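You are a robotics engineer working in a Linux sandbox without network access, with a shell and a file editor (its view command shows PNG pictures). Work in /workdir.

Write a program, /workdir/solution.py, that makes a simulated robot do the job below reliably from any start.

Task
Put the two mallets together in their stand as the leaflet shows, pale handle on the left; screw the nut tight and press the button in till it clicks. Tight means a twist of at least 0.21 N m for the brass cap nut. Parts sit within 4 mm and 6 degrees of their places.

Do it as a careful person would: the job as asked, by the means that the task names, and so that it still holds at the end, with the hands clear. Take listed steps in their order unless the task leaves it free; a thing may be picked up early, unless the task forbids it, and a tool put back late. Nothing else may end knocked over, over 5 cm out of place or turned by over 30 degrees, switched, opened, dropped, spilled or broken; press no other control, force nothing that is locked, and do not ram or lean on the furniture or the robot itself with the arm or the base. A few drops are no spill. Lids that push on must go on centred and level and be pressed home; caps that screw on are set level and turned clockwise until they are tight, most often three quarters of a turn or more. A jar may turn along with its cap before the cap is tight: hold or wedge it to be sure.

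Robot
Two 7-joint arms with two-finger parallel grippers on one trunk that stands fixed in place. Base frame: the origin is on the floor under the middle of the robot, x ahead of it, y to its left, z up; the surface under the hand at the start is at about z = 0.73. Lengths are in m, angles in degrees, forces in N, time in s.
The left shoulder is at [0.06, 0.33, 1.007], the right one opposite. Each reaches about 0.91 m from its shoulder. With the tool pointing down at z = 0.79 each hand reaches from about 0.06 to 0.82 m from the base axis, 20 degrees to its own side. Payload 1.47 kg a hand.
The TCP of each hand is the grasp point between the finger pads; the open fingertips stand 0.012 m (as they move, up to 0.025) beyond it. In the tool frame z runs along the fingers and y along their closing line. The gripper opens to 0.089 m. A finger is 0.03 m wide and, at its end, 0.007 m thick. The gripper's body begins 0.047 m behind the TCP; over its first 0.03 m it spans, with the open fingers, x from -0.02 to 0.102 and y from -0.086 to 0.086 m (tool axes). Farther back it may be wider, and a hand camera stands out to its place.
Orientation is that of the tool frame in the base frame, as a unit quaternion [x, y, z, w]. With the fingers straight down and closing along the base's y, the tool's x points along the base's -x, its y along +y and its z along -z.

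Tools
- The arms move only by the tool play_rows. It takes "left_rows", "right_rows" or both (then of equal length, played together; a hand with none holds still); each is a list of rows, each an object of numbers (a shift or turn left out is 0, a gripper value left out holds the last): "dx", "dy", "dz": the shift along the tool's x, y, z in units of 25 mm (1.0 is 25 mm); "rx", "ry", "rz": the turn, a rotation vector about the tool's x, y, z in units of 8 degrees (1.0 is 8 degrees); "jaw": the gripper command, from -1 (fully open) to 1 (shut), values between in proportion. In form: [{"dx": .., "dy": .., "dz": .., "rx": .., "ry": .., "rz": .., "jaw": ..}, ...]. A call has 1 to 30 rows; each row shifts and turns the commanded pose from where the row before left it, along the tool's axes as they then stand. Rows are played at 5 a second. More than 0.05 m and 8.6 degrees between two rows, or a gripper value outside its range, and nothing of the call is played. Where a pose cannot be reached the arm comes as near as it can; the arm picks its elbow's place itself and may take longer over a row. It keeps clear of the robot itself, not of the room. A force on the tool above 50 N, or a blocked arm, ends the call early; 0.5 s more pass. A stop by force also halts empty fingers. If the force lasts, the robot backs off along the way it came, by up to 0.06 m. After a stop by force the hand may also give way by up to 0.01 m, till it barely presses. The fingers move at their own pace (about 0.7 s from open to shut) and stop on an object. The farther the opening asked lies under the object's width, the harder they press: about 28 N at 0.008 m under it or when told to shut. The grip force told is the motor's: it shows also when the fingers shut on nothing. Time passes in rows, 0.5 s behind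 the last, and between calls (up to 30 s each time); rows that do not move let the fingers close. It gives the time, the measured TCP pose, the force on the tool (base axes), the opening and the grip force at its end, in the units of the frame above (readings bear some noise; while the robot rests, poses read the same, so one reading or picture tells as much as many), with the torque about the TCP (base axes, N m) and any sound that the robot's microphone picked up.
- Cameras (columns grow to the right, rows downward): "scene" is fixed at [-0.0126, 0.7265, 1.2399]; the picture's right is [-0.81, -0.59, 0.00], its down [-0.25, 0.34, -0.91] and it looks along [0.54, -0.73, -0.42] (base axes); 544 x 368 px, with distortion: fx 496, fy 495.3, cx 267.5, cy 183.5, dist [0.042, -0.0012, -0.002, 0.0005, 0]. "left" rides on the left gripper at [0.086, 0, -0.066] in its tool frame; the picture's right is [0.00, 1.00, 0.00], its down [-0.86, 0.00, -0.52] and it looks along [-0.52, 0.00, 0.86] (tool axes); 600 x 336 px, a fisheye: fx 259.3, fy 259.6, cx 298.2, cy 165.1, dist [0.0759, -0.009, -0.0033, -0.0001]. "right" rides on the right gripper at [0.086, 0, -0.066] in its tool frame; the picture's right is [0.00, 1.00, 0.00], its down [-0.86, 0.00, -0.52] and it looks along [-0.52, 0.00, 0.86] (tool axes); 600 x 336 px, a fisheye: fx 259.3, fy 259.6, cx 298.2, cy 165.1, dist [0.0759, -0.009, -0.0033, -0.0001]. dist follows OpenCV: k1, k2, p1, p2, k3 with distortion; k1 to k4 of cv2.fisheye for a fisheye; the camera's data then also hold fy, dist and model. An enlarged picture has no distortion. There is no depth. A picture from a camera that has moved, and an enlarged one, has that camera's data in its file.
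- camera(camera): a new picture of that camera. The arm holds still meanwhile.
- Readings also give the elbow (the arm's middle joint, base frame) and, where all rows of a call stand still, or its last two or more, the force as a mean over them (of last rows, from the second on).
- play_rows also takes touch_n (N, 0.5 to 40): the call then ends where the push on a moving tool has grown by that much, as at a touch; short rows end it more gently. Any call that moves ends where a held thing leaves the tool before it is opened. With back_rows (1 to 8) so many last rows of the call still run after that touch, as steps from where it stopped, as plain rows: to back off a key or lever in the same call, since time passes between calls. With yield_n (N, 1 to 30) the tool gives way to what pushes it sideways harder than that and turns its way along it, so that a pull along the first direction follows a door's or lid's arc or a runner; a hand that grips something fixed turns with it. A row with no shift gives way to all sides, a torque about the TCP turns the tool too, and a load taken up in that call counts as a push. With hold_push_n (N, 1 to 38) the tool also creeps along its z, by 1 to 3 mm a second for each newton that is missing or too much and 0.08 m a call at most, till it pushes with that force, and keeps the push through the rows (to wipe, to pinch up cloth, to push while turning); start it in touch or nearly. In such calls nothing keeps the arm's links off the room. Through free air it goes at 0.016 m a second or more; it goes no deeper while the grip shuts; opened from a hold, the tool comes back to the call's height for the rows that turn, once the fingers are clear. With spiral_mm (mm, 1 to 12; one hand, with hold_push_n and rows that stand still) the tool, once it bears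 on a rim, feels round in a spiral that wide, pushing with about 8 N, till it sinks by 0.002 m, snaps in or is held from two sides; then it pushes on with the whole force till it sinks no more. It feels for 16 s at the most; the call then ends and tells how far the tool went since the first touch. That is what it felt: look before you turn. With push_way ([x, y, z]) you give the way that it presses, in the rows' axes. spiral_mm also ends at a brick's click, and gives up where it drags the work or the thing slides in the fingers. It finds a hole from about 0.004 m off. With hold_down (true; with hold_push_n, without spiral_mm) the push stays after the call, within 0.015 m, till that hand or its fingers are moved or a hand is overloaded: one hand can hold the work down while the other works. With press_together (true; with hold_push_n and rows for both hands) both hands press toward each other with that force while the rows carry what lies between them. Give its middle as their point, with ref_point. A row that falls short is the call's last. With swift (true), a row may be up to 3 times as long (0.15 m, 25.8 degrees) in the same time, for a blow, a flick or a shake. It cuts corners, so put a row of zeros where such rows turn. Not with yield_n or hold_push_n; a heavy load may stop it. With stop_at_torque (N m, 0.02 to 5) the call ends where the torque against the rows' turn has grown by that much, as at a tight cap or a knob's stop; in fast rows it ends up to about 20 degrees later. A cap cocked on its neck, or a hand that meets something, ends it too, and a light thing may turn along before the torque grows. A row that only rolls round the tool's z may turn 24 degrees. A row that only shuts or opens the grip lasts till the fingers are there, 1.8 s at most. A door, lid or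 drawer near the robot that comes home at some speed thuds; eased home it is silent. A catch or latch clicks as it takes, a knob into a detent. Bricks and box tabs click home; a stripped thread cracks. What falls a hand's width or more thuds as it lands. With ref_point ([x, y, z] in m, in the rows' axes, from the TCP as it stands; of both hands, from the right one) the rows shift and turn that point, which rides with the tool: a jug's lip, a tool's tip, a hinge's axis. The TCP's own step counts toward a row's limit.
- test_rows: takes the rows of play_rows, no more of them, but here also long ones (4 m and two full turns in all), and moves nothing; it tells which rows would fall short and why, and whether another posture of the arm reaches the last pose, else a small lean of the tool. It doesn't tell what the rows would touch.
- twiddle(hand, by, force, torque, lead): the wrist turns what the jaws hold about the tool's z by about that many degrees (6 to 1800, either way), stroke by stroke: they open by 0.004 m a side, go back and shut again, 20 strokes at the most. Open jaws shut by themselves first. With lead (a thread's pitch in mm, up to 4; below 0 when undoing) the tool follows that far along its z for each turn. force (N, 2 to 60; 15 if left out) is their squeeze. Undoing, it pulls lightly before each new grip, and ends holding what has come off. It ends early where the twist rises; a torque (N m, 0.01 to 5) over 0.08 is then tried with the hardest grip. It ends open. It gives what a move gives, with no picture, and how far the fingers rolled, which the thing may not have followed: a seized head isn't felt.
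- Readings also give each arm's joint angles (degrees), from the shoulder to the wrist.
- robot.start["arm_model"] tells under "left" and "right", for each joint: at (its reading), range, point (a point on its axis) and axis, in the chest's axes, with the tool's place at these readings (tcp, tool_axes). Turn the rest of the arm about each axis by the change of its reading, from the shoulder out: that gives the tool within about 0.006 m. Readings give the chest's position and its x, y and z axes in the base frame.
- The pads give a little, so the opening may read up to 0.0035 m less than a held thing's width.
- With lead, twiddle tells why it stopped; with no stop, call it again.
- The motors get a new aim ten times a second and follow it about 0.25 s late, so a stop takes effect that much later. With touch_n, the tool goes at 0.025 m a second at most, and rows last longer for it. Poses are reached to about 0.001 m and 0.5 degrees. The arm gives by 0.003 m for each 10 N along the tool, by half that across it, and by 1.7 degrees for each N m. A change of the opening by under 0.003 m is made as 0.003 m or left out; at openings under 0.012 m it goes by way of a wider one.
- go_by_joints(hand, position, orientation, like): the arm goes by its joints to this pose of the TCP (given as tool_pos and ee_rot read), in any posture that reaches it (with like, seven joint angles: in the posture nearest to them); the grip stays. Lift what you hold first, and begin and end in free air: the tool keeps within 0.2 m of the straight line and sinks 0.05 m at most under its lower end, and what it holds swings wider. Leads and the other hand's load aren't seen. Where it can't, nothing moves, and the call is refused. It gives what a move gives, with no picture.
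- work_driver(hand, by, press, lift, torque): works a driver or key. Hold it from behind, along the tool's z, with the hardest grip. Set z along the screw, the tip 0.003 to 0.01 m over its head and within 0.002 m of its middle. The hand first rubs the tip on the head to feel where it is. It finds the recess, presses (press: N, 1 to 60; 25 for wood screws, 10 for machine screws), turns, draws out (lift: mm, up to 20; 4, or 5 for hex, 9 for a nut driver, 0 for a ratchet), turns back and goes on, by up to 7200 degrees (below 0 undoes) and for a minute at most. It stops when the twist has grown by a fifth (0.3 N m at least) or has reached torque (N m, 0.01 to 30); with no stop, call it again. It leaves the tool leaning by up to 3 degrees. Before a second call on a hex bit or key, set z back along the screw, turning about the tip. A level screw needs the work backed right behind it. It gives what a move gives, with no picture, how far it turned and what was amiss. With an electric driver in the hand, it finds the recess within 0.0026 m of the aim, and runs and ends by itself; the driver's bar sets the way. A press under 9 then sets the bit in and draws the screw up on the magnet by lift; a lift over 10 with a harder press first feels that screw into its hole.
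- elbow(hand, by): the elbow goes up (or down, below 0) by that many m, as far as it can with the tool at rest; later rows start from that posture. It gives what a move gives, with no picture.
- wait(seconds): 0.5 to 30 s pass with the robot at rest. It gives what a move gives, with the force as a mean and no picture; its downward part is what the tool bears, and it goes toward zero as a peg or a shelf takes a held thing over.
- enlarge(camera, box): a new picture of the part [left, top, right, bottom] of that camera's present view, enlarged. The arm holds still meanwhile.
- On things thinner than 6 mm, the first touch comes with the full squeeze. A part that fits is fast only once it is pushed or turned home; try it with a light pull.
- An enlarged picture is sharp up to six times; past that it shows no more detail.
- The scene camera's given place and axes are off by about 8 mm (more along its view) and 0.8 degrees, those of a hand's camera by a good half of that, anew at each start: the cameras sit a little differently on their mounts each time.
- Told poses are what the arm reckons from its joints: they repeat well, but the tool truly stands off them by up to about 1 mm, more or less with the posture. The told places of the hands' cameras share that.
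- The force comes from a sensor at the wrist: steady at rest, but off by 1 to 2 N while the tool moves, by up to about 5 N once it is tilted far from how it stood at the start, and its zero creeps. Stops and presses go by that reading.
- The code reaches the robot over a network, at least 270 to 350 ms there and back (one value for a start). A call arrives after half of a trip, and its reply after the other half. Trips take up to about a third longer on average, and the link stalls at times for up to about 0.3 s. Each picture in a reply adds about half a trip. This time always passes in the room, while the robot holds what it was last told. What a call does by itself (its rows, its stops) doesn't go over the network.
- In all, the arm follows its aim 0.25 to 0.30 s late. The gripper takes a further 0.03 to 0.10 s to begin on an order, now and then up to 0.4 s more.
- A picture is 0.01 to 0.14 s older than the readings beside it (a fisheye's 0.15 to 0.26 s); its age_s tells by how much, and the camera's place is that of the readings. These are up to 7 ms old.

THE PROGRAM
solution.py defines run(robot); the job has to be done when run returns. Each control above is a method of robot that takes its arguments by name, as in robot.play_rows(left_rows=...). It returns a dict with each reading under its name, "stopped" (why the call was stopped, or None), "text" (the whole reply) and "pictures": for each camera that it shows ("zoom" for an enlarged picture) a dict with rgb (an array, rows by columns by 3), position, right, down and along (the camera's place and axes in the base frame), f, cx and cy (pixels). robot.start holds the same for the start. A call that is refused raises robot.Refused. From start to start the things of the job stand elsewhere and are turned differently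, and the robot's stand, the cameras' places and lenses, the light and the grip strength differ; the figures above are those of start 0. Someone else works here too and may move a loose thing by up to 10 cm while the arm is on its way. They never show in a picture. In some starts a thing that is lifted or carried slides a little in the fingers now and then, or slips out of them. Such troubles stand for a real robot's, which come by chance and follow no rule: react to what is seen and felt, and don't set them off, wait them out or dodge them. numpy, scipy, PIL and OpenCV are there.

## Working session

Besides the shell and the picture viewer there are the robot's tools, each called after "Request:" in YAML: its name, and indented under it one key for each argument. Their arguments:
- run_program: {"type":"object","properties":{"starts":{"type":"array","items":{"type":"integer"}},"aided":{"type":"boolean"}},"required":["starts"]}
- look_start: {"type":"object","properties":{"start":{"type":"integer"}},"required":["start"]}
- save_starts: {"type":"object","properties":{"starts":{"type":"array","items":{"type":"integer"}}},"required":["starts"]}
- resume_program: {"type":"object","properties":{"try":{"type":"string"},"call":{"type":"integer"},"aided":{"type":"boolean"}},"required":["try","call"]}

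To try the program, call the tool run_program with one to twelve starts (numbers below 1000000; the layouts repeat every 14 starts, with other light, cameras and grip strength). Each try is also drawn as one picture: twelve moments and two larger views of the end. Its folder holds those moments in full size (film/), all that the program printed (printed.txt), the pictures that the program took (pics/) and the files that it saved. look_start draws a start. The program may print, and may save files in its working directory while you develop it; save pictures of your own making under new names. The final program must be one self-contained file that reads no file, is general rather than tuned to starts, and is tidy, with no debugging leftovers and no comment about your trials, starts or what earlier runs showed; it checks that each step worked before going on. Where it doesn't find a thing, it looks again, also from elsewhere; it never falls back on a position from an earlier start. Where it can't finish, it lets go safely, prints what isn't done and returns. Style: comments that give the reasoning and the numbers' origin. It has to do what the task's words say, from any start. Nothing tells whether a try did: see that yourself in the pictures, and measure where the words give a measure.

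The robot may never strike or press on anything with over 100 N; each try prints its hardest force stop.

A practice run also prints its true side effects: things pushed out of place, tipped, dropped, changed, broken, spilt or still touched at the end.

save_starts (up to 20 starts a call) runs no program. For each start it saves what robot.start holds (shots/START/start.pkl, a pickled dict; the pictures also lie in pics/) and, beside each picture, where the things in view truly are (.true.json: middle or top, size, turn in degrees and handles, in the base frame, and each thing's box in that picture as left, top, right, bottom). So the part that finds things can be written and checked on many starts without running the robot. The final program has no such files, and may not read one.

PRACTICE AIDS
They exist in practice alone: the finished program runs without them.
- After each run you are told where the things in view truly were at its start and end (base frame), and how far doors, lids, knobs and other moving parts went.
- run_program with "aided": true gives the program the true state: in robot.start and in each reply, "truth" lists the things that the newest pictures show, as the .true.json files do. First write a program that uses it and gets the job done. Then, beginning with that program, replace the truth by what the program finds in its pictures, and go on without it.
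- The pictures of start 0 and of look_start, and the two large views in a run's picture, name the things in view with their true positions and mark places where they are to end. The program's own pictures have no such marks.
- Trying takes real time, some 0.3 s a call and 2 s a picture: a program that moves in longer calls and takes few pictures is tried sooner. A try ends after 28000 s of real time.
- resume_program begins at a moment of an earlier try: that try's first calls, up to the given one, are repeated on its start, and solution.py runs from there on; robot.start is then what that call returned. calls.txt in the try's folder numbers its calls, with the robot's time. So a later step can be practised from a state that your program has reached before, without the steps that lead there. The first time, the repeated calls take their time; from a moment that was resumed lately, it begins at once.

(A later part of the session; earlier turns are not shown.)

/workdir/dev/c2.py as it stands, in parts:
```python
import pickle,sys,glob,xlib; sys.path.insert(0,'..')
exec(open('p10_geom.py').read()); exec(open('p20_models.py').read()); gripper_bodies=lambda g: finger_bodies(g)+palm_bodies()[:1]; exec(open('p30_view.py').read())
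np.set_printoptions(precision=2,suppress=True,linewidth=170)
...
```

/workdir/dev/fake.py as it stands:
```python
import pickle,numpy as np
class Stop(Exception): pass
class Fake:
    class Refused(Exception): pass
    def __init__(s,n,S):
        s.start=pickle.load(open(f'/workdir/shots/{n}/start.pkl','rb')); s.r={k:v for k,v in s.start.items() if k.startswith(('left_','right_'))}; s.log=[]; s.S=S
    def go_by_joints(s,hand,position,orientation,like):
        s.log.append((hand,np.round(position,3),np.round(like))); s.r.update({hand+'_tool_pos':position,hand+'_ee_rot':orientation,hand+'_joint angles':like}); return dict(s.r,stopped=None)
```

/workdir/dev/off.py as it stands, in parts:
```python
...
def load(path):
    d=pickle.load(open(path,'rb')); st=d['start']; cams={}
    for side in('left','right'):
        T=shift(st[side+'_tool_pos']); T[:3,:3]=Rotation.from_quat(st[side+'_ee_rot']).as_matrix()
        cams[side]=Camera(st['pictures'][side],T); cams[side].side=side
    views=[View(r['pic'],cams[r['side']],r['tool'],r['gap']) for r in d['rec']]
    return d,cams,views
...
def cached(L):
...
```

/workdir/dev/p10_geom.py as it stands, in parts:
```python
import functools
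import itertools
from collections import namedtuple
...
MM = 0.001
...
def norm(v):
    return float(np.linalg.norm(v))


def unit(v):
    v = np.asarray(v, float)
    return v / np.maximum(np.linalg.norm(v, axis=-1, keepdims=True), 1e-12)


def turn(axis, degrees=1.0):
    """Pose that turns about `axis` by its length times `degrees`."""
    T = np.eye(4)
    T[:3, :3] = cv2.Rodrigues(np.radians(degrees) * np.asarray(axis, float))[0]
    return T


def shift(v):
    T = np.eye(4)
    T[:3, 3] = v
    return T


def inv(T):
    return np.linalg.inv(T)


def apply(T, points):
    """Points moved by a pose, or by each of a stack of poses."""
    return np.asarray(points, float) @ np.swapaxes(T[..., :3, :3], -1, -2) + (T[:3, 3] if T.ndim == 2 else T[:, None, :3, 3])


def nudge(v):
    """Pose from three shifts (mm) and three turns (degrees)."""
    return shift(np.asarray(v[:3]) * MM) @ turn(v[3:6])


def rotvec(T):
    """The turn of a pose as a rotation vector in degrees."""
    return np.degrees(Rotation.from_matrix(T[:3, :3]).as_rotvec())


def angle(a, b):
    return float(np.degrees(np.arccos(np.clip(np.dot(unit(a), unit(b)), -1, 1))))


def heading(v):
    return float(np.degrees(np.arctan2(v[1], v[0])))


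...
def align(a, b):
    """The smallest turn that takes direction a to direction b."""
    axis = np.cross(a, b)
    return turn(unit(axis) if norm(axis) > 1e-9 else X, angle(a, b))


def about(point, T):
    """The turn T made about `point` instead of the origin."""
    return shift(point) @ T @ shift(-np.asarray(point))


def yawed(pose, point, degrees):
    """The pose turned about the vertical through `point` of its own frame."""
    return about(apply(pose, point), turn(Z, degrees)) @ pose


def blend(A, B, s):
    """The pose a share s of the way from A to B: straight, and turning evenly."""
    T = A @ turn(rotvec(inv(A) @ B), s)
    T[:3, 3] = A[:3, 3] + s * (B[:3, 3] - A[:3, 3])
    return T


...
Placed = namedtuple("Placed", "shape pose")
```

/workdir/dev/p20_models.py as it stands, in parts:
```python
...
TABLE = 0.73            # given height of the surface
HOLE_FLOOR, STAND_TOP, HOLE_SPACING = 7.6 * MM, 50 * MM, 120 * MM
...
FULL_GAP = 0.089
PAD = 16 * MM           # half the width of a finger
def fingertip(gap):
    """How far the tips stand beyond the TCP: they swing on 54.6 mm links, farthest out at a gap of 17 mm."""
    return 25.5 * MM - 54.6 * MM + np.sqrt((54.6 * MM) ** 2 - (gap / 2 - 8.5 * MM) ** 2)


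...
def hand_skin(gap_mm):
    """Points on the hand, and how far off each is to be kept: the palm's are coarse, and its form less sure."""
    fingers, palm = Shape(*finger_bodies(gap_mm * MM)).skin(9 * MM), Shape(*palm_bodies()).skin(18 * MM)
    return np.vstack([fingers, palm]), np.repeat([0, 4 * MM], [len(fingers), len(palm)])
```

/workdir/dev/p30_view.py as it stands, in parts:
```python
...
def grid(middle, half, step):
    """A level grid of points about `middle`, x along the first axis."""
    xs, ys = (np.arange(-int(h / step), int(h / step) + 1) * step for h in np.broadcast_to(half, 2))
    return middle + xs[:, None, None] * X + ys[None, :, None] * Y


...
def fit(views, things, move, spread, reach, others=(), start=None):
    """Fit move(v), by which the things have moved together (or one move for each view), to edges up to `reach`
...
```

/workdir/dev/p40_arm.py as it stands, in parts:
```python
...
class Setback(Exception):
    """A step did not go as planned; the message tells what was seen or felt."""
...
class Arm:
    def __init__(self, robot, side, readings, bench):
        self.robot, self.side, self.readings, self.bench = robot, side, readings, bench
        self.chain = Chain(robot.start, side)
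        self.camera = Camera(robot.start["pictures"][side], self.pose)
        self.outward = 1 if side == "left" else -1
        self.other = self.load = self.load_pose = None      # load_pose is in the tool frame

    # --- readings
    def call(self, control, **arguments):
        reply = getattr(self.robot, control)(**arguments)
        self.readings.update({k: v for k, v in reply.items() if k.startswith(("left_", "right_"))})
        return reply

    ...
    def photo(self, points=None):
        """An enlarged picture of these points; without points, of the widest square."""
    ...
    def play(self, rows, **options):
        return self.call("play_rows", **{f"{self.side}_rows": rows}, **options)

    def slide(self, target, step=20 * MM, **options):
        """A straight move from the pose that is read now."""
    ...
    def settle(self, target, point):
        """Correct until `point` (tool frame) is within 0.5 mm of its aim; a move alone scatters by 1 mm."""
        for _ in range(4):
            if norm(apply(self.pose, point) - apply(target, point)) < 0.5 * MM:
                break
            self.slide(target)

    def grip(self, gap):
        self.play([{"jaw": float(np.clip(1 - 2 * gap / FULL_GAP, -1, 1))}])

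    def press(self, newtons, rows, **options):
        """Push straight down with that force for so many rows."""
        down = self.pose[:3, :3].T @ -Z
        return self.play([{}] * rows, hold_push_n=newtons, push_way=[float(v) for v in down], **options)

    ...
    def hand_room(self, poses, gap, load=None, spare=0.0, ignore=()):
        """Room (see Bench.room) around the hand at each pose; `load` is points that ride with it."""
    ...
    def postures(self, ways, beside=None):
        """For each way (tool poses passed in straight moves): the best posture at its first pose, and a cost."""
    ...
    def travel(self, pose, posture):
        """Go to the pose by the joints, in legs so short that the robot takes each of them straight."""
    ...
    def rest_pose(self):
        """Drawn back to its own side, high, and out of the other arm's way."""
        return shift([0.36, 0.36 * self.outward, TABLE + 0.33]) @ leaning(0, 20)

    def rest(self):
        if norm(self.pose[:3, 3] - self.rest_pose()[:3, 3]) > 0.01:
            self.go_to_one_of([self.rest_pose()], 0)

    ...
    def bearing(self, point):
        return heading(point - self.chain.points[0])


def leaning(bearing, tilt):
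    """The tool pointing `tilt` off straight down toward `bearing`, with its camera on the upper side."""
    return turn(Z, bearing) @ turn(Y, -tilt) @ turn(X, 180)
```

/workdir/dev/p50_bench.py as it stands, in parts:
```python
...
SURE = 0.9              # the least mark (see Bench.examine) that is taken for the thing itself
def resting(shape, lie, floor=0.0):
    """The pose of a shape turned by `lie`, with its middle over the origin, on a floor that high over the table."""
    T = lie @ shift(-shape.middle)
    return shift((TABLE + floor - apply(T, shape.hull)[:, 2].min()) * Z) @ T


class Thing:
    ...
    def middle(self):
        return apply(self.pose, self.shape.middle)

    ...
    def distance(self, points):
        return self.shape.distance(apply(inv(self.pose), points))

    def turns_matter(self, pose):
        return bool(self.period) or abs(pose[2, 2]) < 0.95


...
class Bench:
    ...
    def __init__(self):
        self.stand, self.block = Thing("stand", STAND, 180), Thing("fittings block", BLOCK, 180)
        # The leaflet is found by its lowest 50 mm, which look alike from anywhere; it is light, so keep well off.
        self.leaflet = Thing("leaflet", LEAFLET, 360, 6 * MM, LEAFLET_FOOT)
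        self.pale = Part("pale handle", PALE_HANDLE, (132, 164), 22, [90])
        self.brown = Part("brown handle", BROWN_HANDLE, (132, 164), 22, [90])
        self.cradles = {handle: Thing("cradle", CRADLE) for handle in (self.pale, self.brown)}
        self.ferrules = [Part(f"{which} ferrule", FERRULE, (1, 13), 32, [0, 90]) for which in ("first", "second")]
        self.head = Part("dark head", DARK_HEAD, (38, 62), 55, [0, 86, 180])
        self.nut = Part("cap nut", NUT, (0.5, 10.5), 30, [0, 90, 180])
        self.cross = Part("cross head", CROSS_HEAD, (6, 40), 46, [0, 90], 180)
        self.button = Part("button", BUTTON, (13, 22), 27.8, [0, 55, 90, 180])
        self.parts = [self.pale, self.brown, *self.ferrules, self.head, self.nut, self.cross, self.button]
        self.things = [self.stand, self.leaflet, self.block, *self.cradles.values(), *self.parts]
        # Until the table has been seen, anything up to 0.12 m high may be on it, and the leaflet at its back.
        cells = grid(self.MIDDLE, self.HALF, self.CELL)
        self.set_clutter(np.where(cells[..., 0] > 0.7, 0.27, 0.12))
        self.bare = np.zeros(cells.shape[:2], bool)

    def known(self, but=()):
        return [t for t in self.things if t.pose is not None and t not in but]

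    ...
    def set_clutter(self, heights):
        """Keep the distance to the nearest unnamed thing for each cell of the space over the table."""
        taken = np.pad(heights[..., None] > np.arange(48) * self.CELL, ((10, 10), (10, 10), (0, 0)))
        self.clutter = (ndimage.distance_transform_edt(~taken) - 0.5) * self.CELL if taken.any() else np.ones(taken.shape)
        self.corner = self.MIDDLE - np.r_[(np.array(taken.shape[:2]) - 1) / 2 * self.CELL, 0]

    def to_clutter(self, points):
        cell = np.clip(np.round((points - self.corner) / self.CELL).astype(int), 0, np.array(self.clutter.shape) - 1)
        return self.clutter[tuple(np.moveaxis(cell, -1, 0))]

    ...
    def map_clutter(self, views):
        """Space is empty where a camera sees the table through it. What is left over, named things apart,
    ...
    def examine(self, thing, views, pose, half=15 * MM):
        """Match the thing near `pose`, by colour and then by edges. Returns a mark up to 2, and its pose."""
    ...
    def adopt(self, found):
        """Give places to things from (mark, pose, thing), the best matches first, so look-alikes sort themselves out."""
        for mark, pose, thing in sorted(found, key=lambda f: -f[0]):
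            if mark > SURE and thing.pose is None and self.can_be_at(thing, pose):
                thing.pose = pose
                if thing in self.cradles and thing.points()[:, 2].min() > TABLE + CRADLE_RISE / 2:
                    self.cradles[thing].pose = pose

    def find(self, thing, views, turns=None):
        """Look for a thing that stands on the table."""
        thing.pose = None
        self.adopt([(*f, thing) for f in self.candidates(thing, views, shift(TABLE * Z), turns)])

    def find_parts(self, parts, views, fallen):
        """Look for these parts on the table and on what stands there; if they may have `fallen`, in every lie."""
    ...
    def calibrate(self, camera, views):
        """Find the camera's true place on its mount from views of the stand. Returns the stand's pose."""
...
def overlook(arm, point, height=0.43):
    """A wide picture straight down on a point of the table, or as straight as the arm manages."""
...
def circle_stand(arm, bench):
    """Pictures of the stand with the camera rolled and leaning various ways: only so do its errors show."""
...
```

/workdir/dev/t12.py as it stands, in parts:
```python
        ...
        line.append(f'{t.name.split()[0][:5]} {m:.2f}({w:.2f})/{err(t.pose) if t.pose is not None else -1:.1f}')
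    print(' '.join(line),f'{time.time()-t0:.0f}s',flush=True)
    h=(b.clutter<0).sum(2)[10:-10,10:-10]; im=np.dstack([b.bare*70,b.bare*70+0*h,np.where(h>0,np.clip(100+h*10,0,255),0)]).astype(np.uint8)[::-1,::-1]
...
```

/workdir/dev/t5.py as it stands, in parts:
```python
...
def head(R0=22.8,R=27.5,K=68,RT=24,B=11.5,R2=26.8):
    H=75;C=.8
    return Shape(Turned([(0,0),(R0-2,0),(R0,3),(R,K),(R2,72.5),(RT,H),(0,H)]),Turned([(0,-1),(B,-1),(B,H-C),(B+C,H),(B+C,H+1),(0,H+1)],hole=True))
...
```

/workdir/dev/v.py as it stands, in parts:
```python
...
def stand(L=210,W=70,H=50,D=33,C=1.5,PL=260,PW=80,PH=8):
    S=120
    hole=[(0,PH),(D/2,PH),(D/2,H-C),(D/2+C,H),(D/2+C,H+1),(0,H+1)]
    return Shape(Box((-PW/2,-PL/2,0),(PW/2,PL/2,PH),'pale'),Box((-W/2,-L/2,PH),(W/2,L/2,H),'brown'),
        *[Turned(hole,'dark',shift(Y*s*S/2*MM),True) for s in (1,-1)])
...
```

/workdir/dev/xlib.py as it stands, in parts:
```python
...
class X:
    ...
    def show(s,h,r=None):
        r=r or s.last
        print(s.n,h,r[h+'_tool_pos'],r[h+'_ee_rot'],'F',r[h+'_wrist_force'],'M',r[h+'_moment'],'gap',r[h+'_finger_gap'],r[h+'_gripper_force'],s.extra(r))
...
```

View /workdir/m.png

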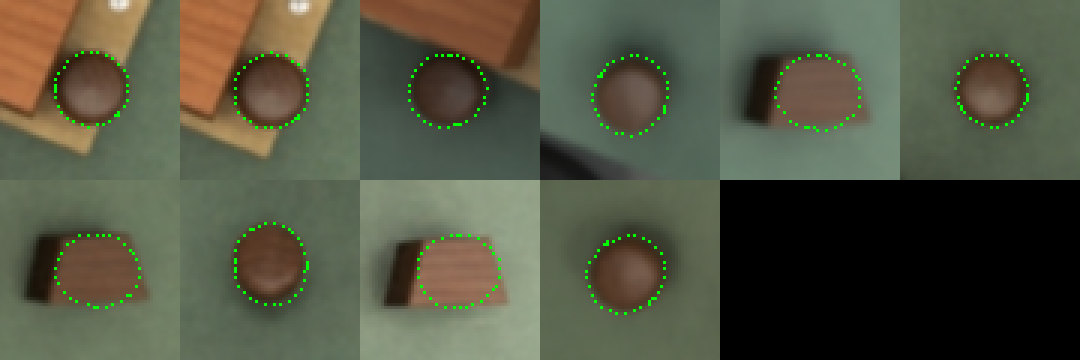

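```bash
cd /workdir/dev; cat > p60_plan.py <<'EOF'


# ---------------------------------------------------------------------------
# Choosing grasps
# ---------------------------------------------------------------------------
EVERY_YAW = np.arange(0, 360, 15)
CLEARANCE = 2 * MM      # of the fingertips over what a part stands on: twice the error of the told poses
OPENING = 14 * MM       # beyond a part's width, on the way to it and from it
HOVER = 12 * MM         # of a part's foot over what it is to go on

Transfer = namedtuple("Transfer", "cost arm grasp way posture")


class Seat:
    """A place for a part: its `pose` there, which may be turned by any of `yaws`.

    The part meets its host `rise` above that, and is first held `aside` so that the host shows. The fingers
    stay above the part's height `floor`, and leave by way of the height `top`."""

    def __init__(self, part, pose, rise=0.0, aside=0.0, floor=None, top=0.0, yaws=EVERY_YAW, coaxial=False):
        heights = apply(pose, part.shape.hull)[:, 2]
        self.part, self.pose, self.rise, self.aside, self.coaxial = part, pose, rise, aside, coaxial
        self.floor, self.top = heights.min() if floor is None else pose[2, 3] + floor, max(heights.max(), top)
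        self.goals = np.array([yawed(pose, part.shape.middle, yaw) for yaw in yaws])

    def ways(self, grasp):
        """For each yaw the tool's poses: looking, over the seat, half way down, at the seat, and clear again."""
        tools = self.goals @ grasp
        ways = np.repeat(tools[:, None], 5, 1)
        ways[..., 2, 3] += np.r_[np.array([1, 1, 0.5, 0]) * (self.rise + HOVER), lift_over(tools[0], self.top)]
        # Whatever lies toward the camera's side of the load is not hidden by the fingers.
        ways[:, 0, :3, 3] -= self.aside * unit((tools[:, :3, 0] + tools[:, :3, 2] * np.sign(tools[:, 2:3, 0])) * [1, 1, 0])
        return ways


def tip_corners(gap):
    return np.array([(x, y, fingertip(gap)) for x in (-PAD, PAD) for y in (-gap / 2 - 7 * MM, gap / 2 + 7 * MM)])


def lift_over(tool, height):
    """How far the tool has to rise for its fingertips to be 15 mm over that height."""
    return max(height + 15 * MM - apply(tool, tip_corners(30 * MM))[:, 2].min(), 0)


def grasps(part, start, floor, seat):
    """Grasps (cost, the tool in the part's frame) with which the part can be taken from `start`, where the
    fingers have to stay above the height `floor`, and be put at the seat."""
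    ups = np.array([start[2, :3], seat.pose[2, :3]])
    floors = np.array([floor - start[2, 3], seat.floor - seat.pose[2, 3]])
    tip, corners, (skin, berths) = fingertip(part.width), tip_corners(part.width), hand_skin(round(part.width / MM) + 1)
    # Where the middle of the grip zone may lie between the pads.
    spots = np.array([(x, 0, z) for x in np.arange(-14, 15) * MM for z in tip - np.arange(-2, 32) * MM])
    found = []
    for plane, slant, roll in itertools.product(part.planes, range(0, 1 if seat.coaxial else 181, 15), (0, 180)):
        R = (plane @ leaning(0, slant) @ turn(Z, roll))[:3, :3]
        pitches = np.array([angle(-R[:, 2], up) for up in ups])
        if pitches[0] > 70 or pitches[1] > 92 or np.abs(ups @ R[:, 1]).max() > 0.3:
            continue
        # A grip is the better, the more of the zone lies well inside the pads, which are 36 mm long.
        x, _, z = np.moveaxis(spots[:, None] + apply(plane, part.bearing) @ R, -1, 0)
        hold = np.clip(np.min([PAD - np.abs(x), tip - z, z - tip + 36 * MM], 0) / (8 * MM), 0, 1).mean(1)
        origins = part.grip_at - spots @ R.T
        hold[((origins @ ups.T + (corners @ R.T @ ups.T).min(0)) < floors + CLEARANCE).any(1)] = -1
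        if seat.coaxial:
            hold[np.abs(spots[:, 0]) > 0.5 * MM] = -1
        # Where room is short, a grip near one edge of the pads may still be possible.
        chosen = {np.argmax(hold - 2 * np.abs(spots[:, 0]) + 2 * spots[:, 2] + side * 30 * spots[:, 0]): side for side in (1, -1, 0)}
        for i, side in chosen.items():
            grasp = shift(origins[i])
            grasp[:3, :3] = R
            if hold[i] > 0.12 and (part.shape.distance(apply(grasp, skin)) > 1.5 * berths - 0.5 * MM).all():
                # With the camera underneath, the pictures are taken at a grazing angle.
                camera_low = max(0, -(ups @ R[:, 0]).min())
                found.append((3 * (1 - hold[i]) + 0.8 * abs(side) + 2 * camera_low + (pitches[0] / 50) ** 2, grasp))
    return sorted(found, key=lambda f: f[0])


def best_way(arm, ways, gap, extra=0.0, ignore=(), beside=None):
    """The way that suits the arm best and leaves the hand room: (cost, index, posture at its start)."""
    q, costs = arm.postures(ways, beside)
    costs = costs + extra
    alive = np.flatnonzero(np.isfinite(costs))
    if len(alive):
        room = arm.hand_room(ways[alive].reshape(-1, 4, 4), gap, ignore=ignore).reshape(len(alive), -1).min(1)
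        costs[alive] = np.where(room < 0, np.inf, costs[alive] + 2 * (1 - room))
    return costs.min(), costs.argmin(), q[costs.argmin()]


def best_placing(arm, seat, grasp, extra=0.0, beside=None):
    """As best_way, for a seat; the load needs room too where it is held aside."""
    part, ways = seat.part, seat.ways(grasp)
    free = arm.bench.room(apply(ways[:, 0] @ inv(grasp), part.shape.hull), 0, [part]) >= 0
    return best_way(arm, ways, part.width + OPENING, np.where(free, extra, np.inf), [part], beside)


def plan_transfer(arms, part, start, seat, enough=6):
    """The best way for one of the arms to take the part from the pose `start` to the seat, or None."""
    bench, points = arms[0].bench, apply(start, part.shape.hull)
    holder = bench.holder(points)
    yaws = (0, 180) if part.period else (0,) if part.turns_matter(start) else EVERY_YAW
    plans = []
    for (cost, grasp), arm in itertools.product(grasps(part, start, points[:, 2].min() if holder else TABLE, seat), arms):
        # The fingers come straight down, from so high that the camera has the whole part in view.
        tools = np.array([yawed(start, part.shape.middle, yaw) @ grasp for yaw in yaws])
        ways = np.repeat(tools[:, None], 4, 1)
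        ways[..., 2, 3] += np.array([1, 0.6, 0.3, 0]) * max(60 * MM, lift_over(tools[0], points[:, 2].max() + 15 * MM))
        # The fingers' height over the block has been seen to by grasps().
        taking, i, posture = best_way(arm, ways, part.width + OPENING, ignore=[part, bench.block] if holder is bench.block else [part])
        if np.isfinite(taking) and np.isfinite(placing := best_placing(arm, seat, grasp)[0]):
            plans.append(Transfer(cost + taking + placing, arm, grasp, ways[i], posture))
            if len(plans) == enough:
                break
    return min(plans, key=lambda plan: plan.cost, default=None)


def free_spots(bench, arms, part, count=5):
    """Bare places on the table, the roomiest and the handiest for both arms first."""
    cells = grid(bench.MIDDLE, bench.HALF, bench.CELL)
    room = np.min([bench.to_clutter(cells + 10 * MM * Z)] + [t.distance(cells + 10 * MM * Z) for t in bench.known([part])], 0)
    on_bare = ndimage.distance_transform_edt(np.pad(bench.bare, 1))[1:-1, 1:-1] * bench.CELL > part.shape.radius + 12 * MM
    # A tool that points straight down reaches 0.7 m from the shoulder; behind the stand it is hemmed in.
    reach = np.max([np.linalg.norm((cells - arm.chain.points[0])[..., :2], axis=2) for arm in arms], 0)
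    cost = np.maximum(part.shape.radius + 0.06 - room, 0) * 2 + np.maximum(reach - 0.62, 0) + 0.3 * (cells[..., 0] > bench.stand.middle[0])
    cost += np.maximum(0.1 - bench.stand.distance(cells), 0)
    cost[~on_bare | (room < part.shape.radius + 15 * MM)] = np.inf
    spots = []
    while len(spots) < count and np.isfinite(cost.min()):
        spots.append(cells[np.unravel_index(cost.argmin(), cost.shape)] * [1, 1, 0])
        cost[np.linalg.norm((cells - spots[-1])[..., :2], axis=2) < 0.05] = np.inf
    return spots
EOF
cat > p70_job.py <<'EOF'


# ---------------------------------------------------------------------------
# The job
# ---------------------------------------------------------------------------
# A step of the leaflet: the part, the handle that it belongs to, and three heights over that handle's butt (mm):
# of the part's foot when it is home, when it first meets the handle, and when the fingers let go of it.
Step = namedtuple("Step", "part handle home meets let_go")

TIGHT = 0.3             # N m: the 0.21 asked for, and a margin for the wrist's reading
LEAD = 1.25             # mm a turn: the M8 thread of the stud


class Job:
    def __init__(self, robot):
        self.bench = bench = Bench()
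        readings = dict(robot.start)
        self.left, self.right = self.arms = [Arm(robot, side, readings, bench) for side in ("left", "right")]
        self.left.other, self.right.other = self.right, self.left
        pale, brown = bench.pale, bench.brown
        # The leaflet's order. The nut rests on the stud's tip until it is turned; the button's peg goes in
        # loosely by 5 mm and is pressed from there.
        self.steps = [Step(pale, pale, 0, 42, 0), Step(brown, brown, 0, 42, 0),
                      Step(bench.ferrules[0], pale, 120, 208, 120), Step(bench.ferrules[1], brown, 120, 180, 120),
                      Step(bench.head, pale, 134, 208, 134), Step(bench.nut, pale, 209, 218, 218),
                      Step(bench.cross, brown, 134, 180, 134), Step(bench.button, brown, 167, 180, 174)]
        self.mounted, self.done = [], []

    # --- where things belong
    def hole(self, handle):
        """The pose of a handle that stands straight in its hole: the pale one on the left, toward +y."""
        return self.bench.stand.pose @ shift([0, HOLE_SPACING / 2 * (1 if handle is self.bench.pale else -1), HOLE_FLOOR])

    def stack(self, handle):
        """The handle and what is on it, as far as they are mounted."""
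        return [step.part for step in self.steps if step.handle is handle and step.part in self.mounted]

    def on_axis(self, step, height):
        """The pose of the step's part with its foot that high (mm) on its handle, which may lean in the hole."""
        hole = self.hole(step.handle)
        handle = step.handle.pose if step.handle in self.mounted else hole
        # The cross head lies along the stand.
        return shift(apply(handle, height * MM * Z)) @ align(Z, handle[:3, 2]) @ turn(Z, heading(hole[:3, 1]))

    def seat(self, step):
        part, bench = step.part, self.bench
        top = apply(self.hole(step.handle), step.handle.shape.hull)[:, 2].max()
        aside = 0 if part is step.handle else part.shape.hull[:, 0].max() + 22 * MM
        # On the pale handle a bore has to be lifted over the stud too, which stands 10 mm above the tenon.
        rise = (step.meets - step.let_go + 10 * (step.meets == 208)) * MM
        return Seat(part, self.on_axis(step, step.let_go), rise, aside, 13 * MM if part is bench.button else None, top,
                    (0, 180) if part.period else EVERY_YAW, coaxial=part is bench.nut)

    # --- looking
    def survey(self):
        """Find the stand and the leaflet, and calibrate each hand's camera on the stand."""
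        bench, views = self.bench, []
        self.right.rest()
        for x, y in ((0.62, 0.12), (0.57, 0.3), (0.62, -0.1), (0.72, 0.1)):
            views.append(overlook(self.left, np.array([x, y, TABLE])))
            bench.find(bench.stand, views, np.arange(-30, 31, 6))
            bench.find(bench.leaflet, views, np.arange(-24, 25, 4))
            if bench.stand.pose is not None and bench.leaflet.pose is not None:
                break
        else:
            raise Setback("the stand or its leaflet was not seen")
        # With the leaflet known, all else is lower than 0.1 m.
        bench.set_clutter(np.full(bench.bare.shape, 0.1))
        poses = []
        for arm in self.arms:
            arm.other.rest()
            views = [overlook(arm, bench.stand.middle), *circle_stand(arm, bench)]
            poses.append(bench.calibrate(arm.camera, views))
        bench.stand.pose = blend(*poses, 0.5)
        bench.stand.pose[2, 3] = TABLE

    def take_stock(self, fallen=True):
        """Look over the whole table, find every loose thing afresh, and map what else is there."""
        bench, views = self.bench, []
        loose = [part for part in bench.parts if part not in self.mounted]
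        # Points from the stand's foot; the second round is only for parts that the first did not show.
        for points in ([(-0.1, -0.45), (-0.12, -0.15), (0.06, -0.2), (0.04, 0.05), (-0.1, 0.28)],
                       [(-0.16, 0.05), (0.1, 0.3), (0.15, -0.05), (0.05, -0.45), (-0.16, -0.3)]):
            for point in bench.stand.pose[:3, 3] + np.pad(points, ((0, 0), (0, 1))):
                arm = self.left if point[1] > 0 else self.right
                arm.other.rest()
                arm.grip(FULL_GAP)
                with contextlib.suppress(Setback):
                    views.append(overlook(arm, point))
            for thing in (bench.block, *loose):
                thing.pose = None
            bench.find(bench.block, views)
            bench.find_parts(loose, views, fallen)
            if all(part.pose is not None for part in loose):
                break
            fallen = True
        seen = bench.examine(bench.leaflet, views, bench.leaflet.pose)
        if seen[0] > SURE:
            bench.leaflet.pose = seen[1]
        bench.map_clutter(views)

    def measure_stack(self, arm, handle):
        """See how a handle leans in its hole. Returns how well the picture confirms the uppermost part."""
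        stack = self.stack(handle)
        top = apply(handle.pose, handle.shape.hull[:, 2].max() * Z)
        view = arm.photo(np.vstack([top + 28 * MM * np.vstack([np.eye(3), -np.eye(3)]), *(t.points() for t in stack[1:][-1:])]))
        others = self.bench.known(stack) + ([Placed(arm.load.shape, arm.pose @ arm.load_pose)] if arm.load else [])
        pivot = apply(handle.pose, 20 * MM * Z)

        def move(v):
            return about(pivot, nudge(v))

        # The hole leaves the handle 1.5 degrees of play each way.
        spread = (0.7, 0.7, 1.0, 1.0, 1.0, 3 if self.bench.cross in stack else 0.01)
        fits = [fit([view], stack, move, spread, 2 * MM, others, (0, 0, 0, a, b, 0)) for a in (0, -1.1, 1.1) for b in (0, -1.1, 1.1)]
        v, support = max(fits, key=lambda f: f[1].sum() + f[1][-1])
        if support[-1] > CONFIRMED:
            for part in stack:
                part.pose = move(v) @ part.pose
        return support[-1]

    def measure_load(self, arm):
        """See how the part lies in the fingers. It can have slid along the pads, or swung between them."""
        part, tool = arm.load, arm.pose
        pose, pivot = tool @ arm.load_pose, apply(arm.load_pose, part.grip_at)
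        view = arm.photo(apply(pose, part.shape.hull * 1.3 - 0.3 * part.shape.middle))

        def move(v):
            return tool @ about(pivot, nudge(v)) @ inv(tool)

        fits = []
        for far, swing in ((0, 0), (4, 7), (9, 16)):
            starts = {(x, 0, z, 0, ry, 0) for x in (-far, 0, far) for z in (-far, 0, far) for ry in (-swing, 0, swing)}
            fits += [fit([view], [Placed(part.shape, pose)], move, (3, 1, 3, 0.3, 4, 0.3), 2.5 * MM, (), s) for s in starts]
            v, support = max(fits, key=lambda f: f[1][0])
            if support[0] > CLEAR_MATCH:
                break
        if support[0] < CONFIRMED:
            raise Setback(f"the {part.name} cannot be made out in the fingers")
        arm.load_pose = inv(tool) @ move(v) @ pose
        return norm(v[:3]) * MM, norm(v[3:])

    # --- taking and putting
    def check_hold(self, arm):
        """The pads give by up to 3.5 mm; any other opening means that the part is gone, or is held askew."""
        if not -6 * MM < arm.gap - arm.load.width < 3 * MM:
            raise Setback(f"the fingers are {arm.gap / MM:.0f} mm apart on the {arm.load.name}")

    def take(self, part, plan):
        arm = plan.arm
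        arm.other.rest()
        arm.grip(part.width + OPENING)
        arm.travel(plan.way[0], plan.posture)
        # Someone may have moved it meanwhile, so look again from close by.
        view = arm.photo(apply(part.pose, part.shape.hull * 1.5 - 0.5 * part.shape.middle))
        mark, pose = self.bench.examine(part, [view], part.pose, 8 * MM)
        if mark < SURE:
            self.bench.let_downs.append((part, part.middle))
            raise Setback(f"the {part.name} is not where it was seen")
        way = pose @ inv(part.pose) @ plan.way
        part.pose = pose
        arm.slide(way[0])
        if arm.slide(way[-1], touch_n=5)["stopped"] and arm.pose[2, 3] > way[-1][2, 3] + 1.5 * MM:
            arm.slide(way[0])
            raise Setback(f"the fingers met something on their way to the {part.name}")
        arm.settle(way[-1], np.zeros(3))
        arm.grip(0)
        arm.load, arm.load_pose, part.pose = part, inv(plan.grasp), None
        try:
            self.check_hold(arm)
        except Setback:
            self.let_go(arm, way[0])
            raise
        arm.slide(way[0])
        self.check_hold(arm)

    def let_go(self, arm, clear):
        """Open the fingers, and rise to the height of the pose `clear`."""
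        part, opening = arm.load, max(arm.load.width, arm.gap) + OPENING
        part.pose, arm.load = arm.pose @ arm.load_pose, None
        arm.grip(opening)
        arm.slide(shift((clear[2, 3] - arm.pose[2, 3]) * Z) @ arm.pose)

    def present(self, arm, seat):
        """Carry the load to the seat and measure it in the fingers. Returns the pose that it is to get."""
        for _ in range(3):
            grasp = inv(arm.load_pose)
            ways = seat.ways(grasp)
            detour = np.array([norm(rotvec(inv(arm.pose) @ way[0])) for way in ways])
            cost, i, posture = best_placing(arm, seat, grasp, np.minimum(detour / 60, 0.5), arm.other.q)
            if not np.isfinite(cost):
                raise Setback(f"there is no way to place the {arm.load.name} as it lies in the fingers")
            try:
                arm.travel(ways[i, 0], posture)
            finally:
                self.check_hold(arm)
            slid, swung = self.measure_load(arm)
            if slid < 5 * MM and swung < 5:
                break
        return seat.goals[i]

    def lower(self, arm, goal, start):
        """Hold the load's foot `start` over the goal, then feel down along its axis. Returns how far short it stops."""
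        axis, tool = goal[:3, 2] if goal[2, 2] > 0.95 else Z, goal @ inv(arm.load_pose)

        def short():
            return (apply(arm.pose @ arm.load_pose, np.zeros(3)) - goal[:3, 3]) @ axis

        arm.slide(shift(max(short(), start) * axis) @ tool)
        arm.slide(shift(start * axis) @ tool)
        arm.settle(shift(start * axis) @ tool, arm.load_pose[:3, 3])
        touched = arm.slide(shift(-6 * MM * axis) @ tool, 5 * MM, touch_n=4)["stopped"]
        self.check_hold(arm)
        return short() if touched else -np.inf

    def put_down(self, arm, seat):
        goal = self.present(arm, seat)
        short = self.lower(arm, goal, 8 * MM)
        clear = shift(lift_over(arm.pose, seat.top + 15 * MM) * Z) @ arm.pose
        if abs(short) > 4 * MM:
            arm.slide(clear)
            raise Setback(f"the {seat.part.name} did not meet the table where it should")
        self.let_go(arm, clear)

    def fetch(self, step, later=contextlib.nullcontext):
        """A plan that takes the step's part to its seat. If there is none, as the bench will be `later`, the part
        is first moved to a free place on the table, which hands it over or turns it round."""
        part, bench = step.part, self.bench
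        for _ in range(5):
            if part.pose is None:
                raise Setback(f"the {part.name} was not found")
            with later():
                seat = self.seat(step)
                plan = plan_transfer(self.arms, part, part.pose, seat)
            if plan:
                return plan
            now = int(np.argmax([lie[2] @ part.pose[2, :4] * np.r_[1, 1, 1, 0] @ np.ones(4) if 0 else lie[2, :3] @ part.pose[2, :3] for lie in part.lies]))
            moves = [(k, shift(spot) @ turn(Z, yaw) @ resting(part.shape, lie))
                     for k, lie in enumerate(part.lies) for spot in free_spots(bench, self.arms, part)
                     for yaw in range(0, part.period or 360 * part.turns_matter(lie) or 1, 45)]
            stopgap = None
            for k, pose in moves:
                spot = Seat(part, pose, yaws=(0, 180) if part.period else (0,) if part.turns_matter(pose) else EVERY_YAW)
                plan = plan_transfer(self.arms, part, part.pose, spot, 3)
                if plan:
                    with later():
                        if plan_transfer(self.arms, part, pose, seat, 1):
                            break
                    if k < now and not stopgap:
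                        stopgap = plan, spot
            else:
                if not stopgap:
                    break
                plan, spot = stopgap
            self.take(part, plan)
            self.put_down(plan.arm, spot)
        raise Setback(f"no arm can bring the {part.name} to its place")

    @contextlib.contextmanager
    def as_before(self, step):
        """Lets the bench be for a while as it will be when that step's turn comes."""
        earlier = [s for s in self.steps[:self.steps.index(step)] if s.part not in self.mounted]
        poses = [s.part.pose for s in earlier]
        for s in earlier:
            s.part.pose = self.on_axis(s, s.home)
        try:
            yield
        finally:
            for s, pose in zip(earlier, poses):
                s.part.pose = pose

    # --- the steps
    def bring(self, arm, step):
        """Bring the load onto its handle, or into its hole, as far as it goes by itself."""
        part, depth = step.part, (step.meets - step.let_go) * MM
        for _ in range(4):
            seat = self.seat(step)
            goal = self.present(arm, seat)
            if part is not step.handle:
                if self.measure_stack(arm, step.handle) < CONFIRMED:
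                    raise Setback(f"the {step.handle.name} does not show as it should")
                goal = self.on_axis(step, step.let_go) @ inv(seat.pose) @ goal
            short = self.lower(arm, goal, depth + 4 * MM)
            if 2.5 * MM < short < depth - 2.5 * MM:
                # It has entered but binds: push it on, giving way to the sides.
                arm.press(8, 25, yield_n=2)
                self.check_hold(arm)
                short = (arm.pose @ arm.load_pose)[2, 3] - goal[2, 3]
            if -4 * MM < short < 2.5 * MM:
                return
            arm.slide(shift((seat.rise + HOVER - max(short, -6 * MM)) * goal[:3, 2]) @ arm.pose)
            self.check_hold(arm)
        raise Setback(f"the {part.name} does not go into its place")

    def leave(self, arm, step, height):
        """Let go of the part, and see that it stays with its foot that high (mm) on the handle."""
        part = step.part
        self.let_go(arm, shift(lift_over(arm.pose, self.seat(step).top + 15 * MM) * Z) @ arm.pose)
        part.pose = self.on_axis(step, height)
        self.mounted.append(part)
        if self.measure_stack(arm, step.handle) < CONFIRMED:
            self.mounted.remove(part)
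            raise Setback(f"the {part.name} does not show in its place")

    def steady(self, arm, handle):
        """Take the handle by its waist, 88 mm over the butt: it would turn along with the nut."""
        waist = apply(handle.pose, 88 * MM * Z)
        options = list(itertools.product(range(-60, 61, 10), (77, 68, 85, 60), (0, 180)))
        ways = np.array([[shift(waist) @ leaning(arm.bearing(waist) + side, tilt) @ turn(Z, roll) @ shift(-back * MM * Z)
                          for back in (70, 50, 30, 10)] for side, tilt, roll in options])
        cost, i, posture = best_way(arm, ways, 50 * MM, np.array([abs(tilt - 77) / 20 for _, tilt, _ in options]), beside=arm.other.q)
        if not np.isfinite(cost):
            raise Setback(f"the {arm.side} hand cannot get at the {handle.name}")
        arm.grip(50 * MM)
        arm.travel(ways[i, 0], posture)
        arm.way_back = ways[i, 0]
        if arm.slide(ways[i, -1], touch_n=5)["stopped"]:
            raise Setback(f"the fingers met something on their way to the {handle.name}")
        arm.settle(ways[i, -1], np.zeros(3))
        arm.grip(0)
        if not 20 * MM < arm.gap < 34 * MM:
            raise Setback(f"the {handle.name} is not between the fingers")

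    def stop_steadying(self, arm):
        if arm.way_back is not None:
            arm.grip(50 * MM)
            arm.slide(arm.way_back)
            arm.way_back = None

    def screw(self, arm, step):
        """Turn the nut on until it is tight."""
        tool = arm.pose
        # After a first turn the nut stays on by itself. The fingers then go down to just over the head, where
        # they reach the nut on all its way: the tool does not follow the thread far enough.
        low = self.on_axis(step, step.home) @ inv(arm.load_pose)
        tool[:3, 3] = low[:3, 3]
        for by in (360, 900, 900, 900, 900, 900):
            reply = arm.call("twiddle", hand=arm.side, by=by, force=15, torque=TIGHT, lead=LEAD)
            if reply["stopped"]:
                break
            arm.slide(tool, 5 * MM)
        if "torque asked for" not in (reply["stopped"] or ""):
            self.let_go(arm, shift(45 * MM * Z) @ arm.pose)
            raise Setback(f"the nut did not get tight: {reply['stopped'] or 'it turns on and on'}")

    def press_button(self, step):
        """Press the button with the shut fingertips, harder and harder, until it clicks."""
        button = step.part
        crown = apply(button.pose, button.shape.hull[:, 2].max() * Z)
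        options = list(itertools.product(EVERY_YAW, (0, 10, 20, 30)))
        # A leaning tool bears on the lower edge of its tips.
        ways = np.array([[shift(crown + up * MM * Z) @ leaning(yaw, tilt) @ shift([(PAD - 3 * MM) * bool(tilt), 0, -fingertip(0)])
                          for up in (20, 5, -9)] for yaw, tilt in options])
        costs = np.array([tilt / 10 for _, tilt in options])
        (cost, i, posture), arm = min(((best_way(arm, ways, 0, costs, [button, self.bench.cross, step.handle]), arm)
                                       for arm in self.arms), key=lambda f: f[0][0] + 0.5 * f[1].at_rest())
        if not np.isfinite(cost):
            raise Setback("no arm reaches the button")
        arm.other.rest()
        arm.grip(0)
        arm.travel(ways[i, 0], posture)
        arm.settle(ways[i, 1], np.zeros(3))
        heard = False
        if arm.slide(ways[i, 2], 4 * MM, touch_n=3)["stopped"]:
            for newtons in (8, 15, 22, 30, 38):
                heard = heard or bool(arm.press(newtons, 10).get("heard"))
                if heard:
                    break
        arm.slide(shift(55 * MM * Z) @ ways[i, 0])
        arm.grip(FULL_GAP)
        button.pose = self.on_axis(step, step.home)
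        if not heard or self.measure_stack(arm, step.handle) < CONFIRMED:
            raise Setback("the button did not click home")

    def do(self, step):
        bench, part = self.bench, step.part
        if part not in self.mounted:
            plan = self.fetch(step)
            arm = plan.arm
            self.take(part, plan)
            try:
                if part is bench.nut:
                    self.present(arm, self.seat(step))
                    self.steady(arm.other, step.handle)
                self.bring(arm, step)
                if part is bench.nut:
                    self.screw(arm, step)
            finally:
                self.stop_steadying(arm.other)
            self.leave(arm, step, step.home if part is bench.nut else step.let_go)
        if part is bench.button:
            self.press_button(step)
        self.done.append(step)

    def run(self):
        self.survey()
        self.take_stock(fallen=False)
        # A part that lies close to the stand may be out of reach once the handles stand: move it beforehand.
        for step in self.steps[4:]:
            if step.part is not self.bench.nut:
                with contextlib.suppress(Setback):
                    self.fetch(step, functools.partial(self.as_before, step))
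        for step in self.steps:
            self.do(step)
        for arm in self.arms:
            arm.rest()
EOF
python3 - <<'EOF'
s=open('p10_geom.py').read()
s=s.replace('import functools\n','import contextlib\nimport functools\n')
open('p10_geom.py','w').write(s)
s=open('p70_job.py').read()
s=s.replace("now = int(np.argmax([lie[2] @ part.pose[2, :4] * np.r_[1, 1, 1, 0] @ np.ones(4) if 0 else lie[2, :3] @ part.pose[2, :3] for lie in part.lies]))","now = np.argmax([lie[2, :3] @ part.pose[2, :3] for lie in part.lies])")
s=s.replace('''LEAD = 1.25 ''','''CONFIRMED, CLEAR_MATCH = 0.3, 0.55      # shares of a part's edges: the least to believe, and beyond doubt
LEAD = 1.25 ''')
open('p70_job.py','w').write(s)
s=open('p50_bench.py').read()
s=s.replace('''        self.bare = np.zeros(cells.shape[:2], bool)

    def known''','''        self.bare = np.zeros(cells.shape[:2], bool)
        self.let_downs = []     # (part, place) wherever a closer look did not show the part

    def known''')
s=s.replace('''        for mark, pose, thing in sorted(found, key=lambda f: -f[0]):
''','''        def rank(mark, pose, thing):
            return 0.3 * sum(t is thing and norm(apply(pose, t.shape.middle) - p) < 20 * MM for t, p in self.let_downs) - mark

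        for mark, pose, thing in sorted(found, key=lambda f: rank(*f)):
''')
open('p50_bench.py','w').write(s)
s=open('p40_arm.py').read()
s=s.replace('''        self.other = self.load = self.load_pose = None      # load_pose is in the tool frame
''','''        self.load = self.load_pose = None       # the part in the fingers, and its pose in the tool frame
        self.other = self.way_back = None       # the other arm; the pose to which a steadying hand withdraws
''')
s=s.replace('''    def rest(self):
        if norm(self.pose[:3, 3] - self.rest_pose()[:3, 3]) > 0.01:
''','''    def at_rest(self):
        return norm(self.pose[:3, 3] - self.rest_pose()[:3, 3]) < 0.01

    def rest(self):
        if not self.at_rest():
''')
s=s.replace('''    def grip(self, gap):
        self.play(''','''    def grip(self, gap):
        if abs(gap - self.gap) > 2 * MM:
            self.play(''')
open('p40_arm.py','w').write(s)
EOF
cat > t14.py <<'EOF'
# offline: plan every step on the surveyed layouts
from off import *
from fake import Fake
for L in map(int,sys.argv[1:]):
    d,cams,views,b0=cached(L); over=[views[i] for i in (0,1,5,6)]; robot=Fake(L,None); job=Job(robot); b=job.bench; b.stand.pose=b0.stand.pose; b.stand.pose[2,3]=TABLE
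    f=f'cache/b{L}.pkl'
    import os
    if not os.path.exists(f):
        b.find(b.leaflet,over,turns=np.arange(-24,25,4)); b.find(b.block,over); b.find_parts(b.parts,over,False)
        if b.head.pose is None: b.head.pose=shift([0.444,0.007,TABLE])
        b.map_clutter(over); pickle.dump(([t.pose for t in b.things],b.clutter,b.bare),open(f,'wb'))
    P,b.clutter,b.bare=pickle.load(open(f,'rb'))
    for t,p in zip(b.things,P): t.pose=p
    log=[]
    def desc(part,plan):
        g=plan.grasp; c=apply(inv(g),part.grip_at)*1000
        return f"{plan.arm.side[0]}{angle(-g[:3,2],Z):.0f}{'v' if g[2,0]<-0.1 else ''}({c[0]:.0f},{c[2]:.0f})c{plan.cost:.1f}"
    def take(part,plan): log.append(f'[{part.name[:5]} {desc(part,plan)}->')
    def put(arm,seat): seat.part.pose=seat.goals[0]; log.append(f'{np.round(seat.pose[:2,3],2)}]')
    job.take=take; job.put_down=put; t0=time.time()
    for step in job.steps[4:]:
        if step.part is not b.nut:
            try: job.fetch(step, functools.partial(job.as_before, step))
            except Setback as e: log.append('!!'+str(e))
    for step in job.steps:
        try: p=job.fetch(step); log.append(step.part.name[:3]+' '+desc(step.part,p))
        except Setback as e: log.append('!!'+str(e))
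        step.part.pose=job.on_axis(step,step.home); job.mounted.append(step.part)
    print(f'L{L}',' '.join(log),f'{time.time()-t0:.0f}s',flush=True)
EOF
export OMP_NUM_THREADS=1; (python3 t14.py 0 1 2 3 4 5 6 > /tmp/a.txt 2>&1 & python3 t14.py 7 8 9 11 12 13 > /tmp/b.txt 2>&1; wait); cat /tmp/a.txt /tmp/b.txt
```

```text
L0 pal l90(0,17)c1.6 bro l90(0,17)c1.6 fir r45(-12,22)c4.2 sec r0(0,21)c2.1 dar l0(-0,4)c0.3 [cap n r0(-0,22)c1.8-> [ 0.42 -0.01]] cap l0(-0,22)c1.8 cro r15(0,7)c2.2 but l0(0,23)c2.6 22s
L1 pal l90(0,17)c1.6 bro l90(0,17)c1.6 fir l45(-12,22)c4.1 sec l0(0,21)c2.1 dar l0(-0,4)c0.3 [cap n r0(-0,22)c1.9-> [ 0.42 -0.04]] cap l0(-0,22)c1.8 cro r15(0,7)c4.4 but r15(-11,24)c2.7 22s
L2 pal l90(0,17)c1.6 bro l90(0,17)c1.3 fir r45(-12,22)c4.0 sec l15(-8,22)c2.3 dar l15(-0,4)c1.3 [cap n r0(0,22)c1.8-> [ 0.47 -0.13]] cap l0(0,22)c2.5 cro r15(0,7)c2.3 but r15(-11,24)c3.0 20s
L3 pal l90(0,17)c1.6 bro l90(0,17)c1.6 fir r45(-12,22)c4.1 sec l0(0,21)c2.1 dar l15(-0,4)c0.3 [cap n r0(-0,22)c1.9-> [ 0.42 -0.08]] cap l0(0,22)c1.8 cro r15(0,7)c2.3 but r0(0,23)c2.6 21s
L4 pal l90(0,17)c1.5 bro l90(0,17)c1.6 fir r45(-12,22)c4.1 sec l15(-8,22)c2.2 dar r30(0,4)c0.7 [cap n r0(-0,22)c1.9-> [ 0.42 -0.17]] cap l0(0,22)c1.8 cro r15(0,7)c2.5 but l15v(11,24)c3.8 22s
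L5 [dark  l15(-0,4)c0.7-> [0.5  0.06]] pal l90(0,17)c1.6 bro l90(0,17)c1.4 fir r45(-12,22)c4.3 sec r15(-8,22)c2.3 dar l15(-0,4)c0.5 [cap n r0(0,22)c1.8-> [0.47 0.02]] cap l0(0,22)c2.5 cro r15(0,7)c2.3 but r15(-11,24)c3.0 22s
L6 pal l90(0,17)c1.8 bro l90(0,17)c1.8 fir r45(-12,22)c4.3 sec r15(-8,22)c2.4 dar l15(-0,4)c0.4 [cap n r0(0,22)c1.8-> [ 0.47 -0.13]] cap l0(0,22)c2.5 cro r15(0,7)c2.4 but r60(-14,24)c6.7 22s
L7 pal l90(0,17)c1.5 bro l90(0,17)c1.5 fir l45(-12,22)c4.1 sec l0(0,21)c2.0 dar l15(-0,4)c0.3 cap l0(-0,22)c1.9 cro r15(0,7)c2.3 but r60(-14,24)c6.3 25s
L8 pal l90(0,17)c1.6 bro l90(0,17)c1.6 fir l45(-12,22)c4.2 sec l0(0,21)c2.2 dar l15(-0,4)c1.6 cap l0(-0,22)c1.9 cro r30(-1,9)c3.3 but l0(0,23)c2.5 25s
L9 pal l90(0,17)c1.6 bro l90(0,17)c1.5 fir l60(-13,21)c4.3 sec r0(0,21)c2.1 dar l0(-0,4)c0.3 [cap n r0(-0,22)c1.9-> [ 0.42 -0.1 ]] cap l0(-0,22)c1.9 cro r15(0,7)c2.6 but r0(0,23)c2.4 20s
L11 !!no arm can bring the cross head to its place pal l90(0,17)c1.6 bro l90(0,17)c1.6 fir r45(-12,22)c4.2 sec l0(0,21)c2.2 dar l30(0,4)c0.7 cap l0(0,22)c1.9 !!no arm can bring the cross head to its place but l15(-11,24)c2.8 75s
L12 !!no arm can bring the cross head to its place pal l90(0,17)c1.6 bro l90(0,17)c1.5 fir l45(-12,22)c4.4 sec l15(-8,22)c2.4 dar l15(-0,4)c0.5 !!no arm can bring the cap nut to its place !!no arm can bring the cross head to its place but r30(-13,24)c3.5 260s
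L13 pal l90(0,17)c1.5 bro l90(0,17)c1.5 fir l45(-12,22)c4.2 sec l0(0,21)c2.0 dar l0(-0,4)c0.3 [cap n r0(-0,22)c1.9-> [ 0.4  -0.06]] cap l0(-0,22)c1.8 cro r15(0,7)c2.2 but l0(0,23)c2.5 21s
```

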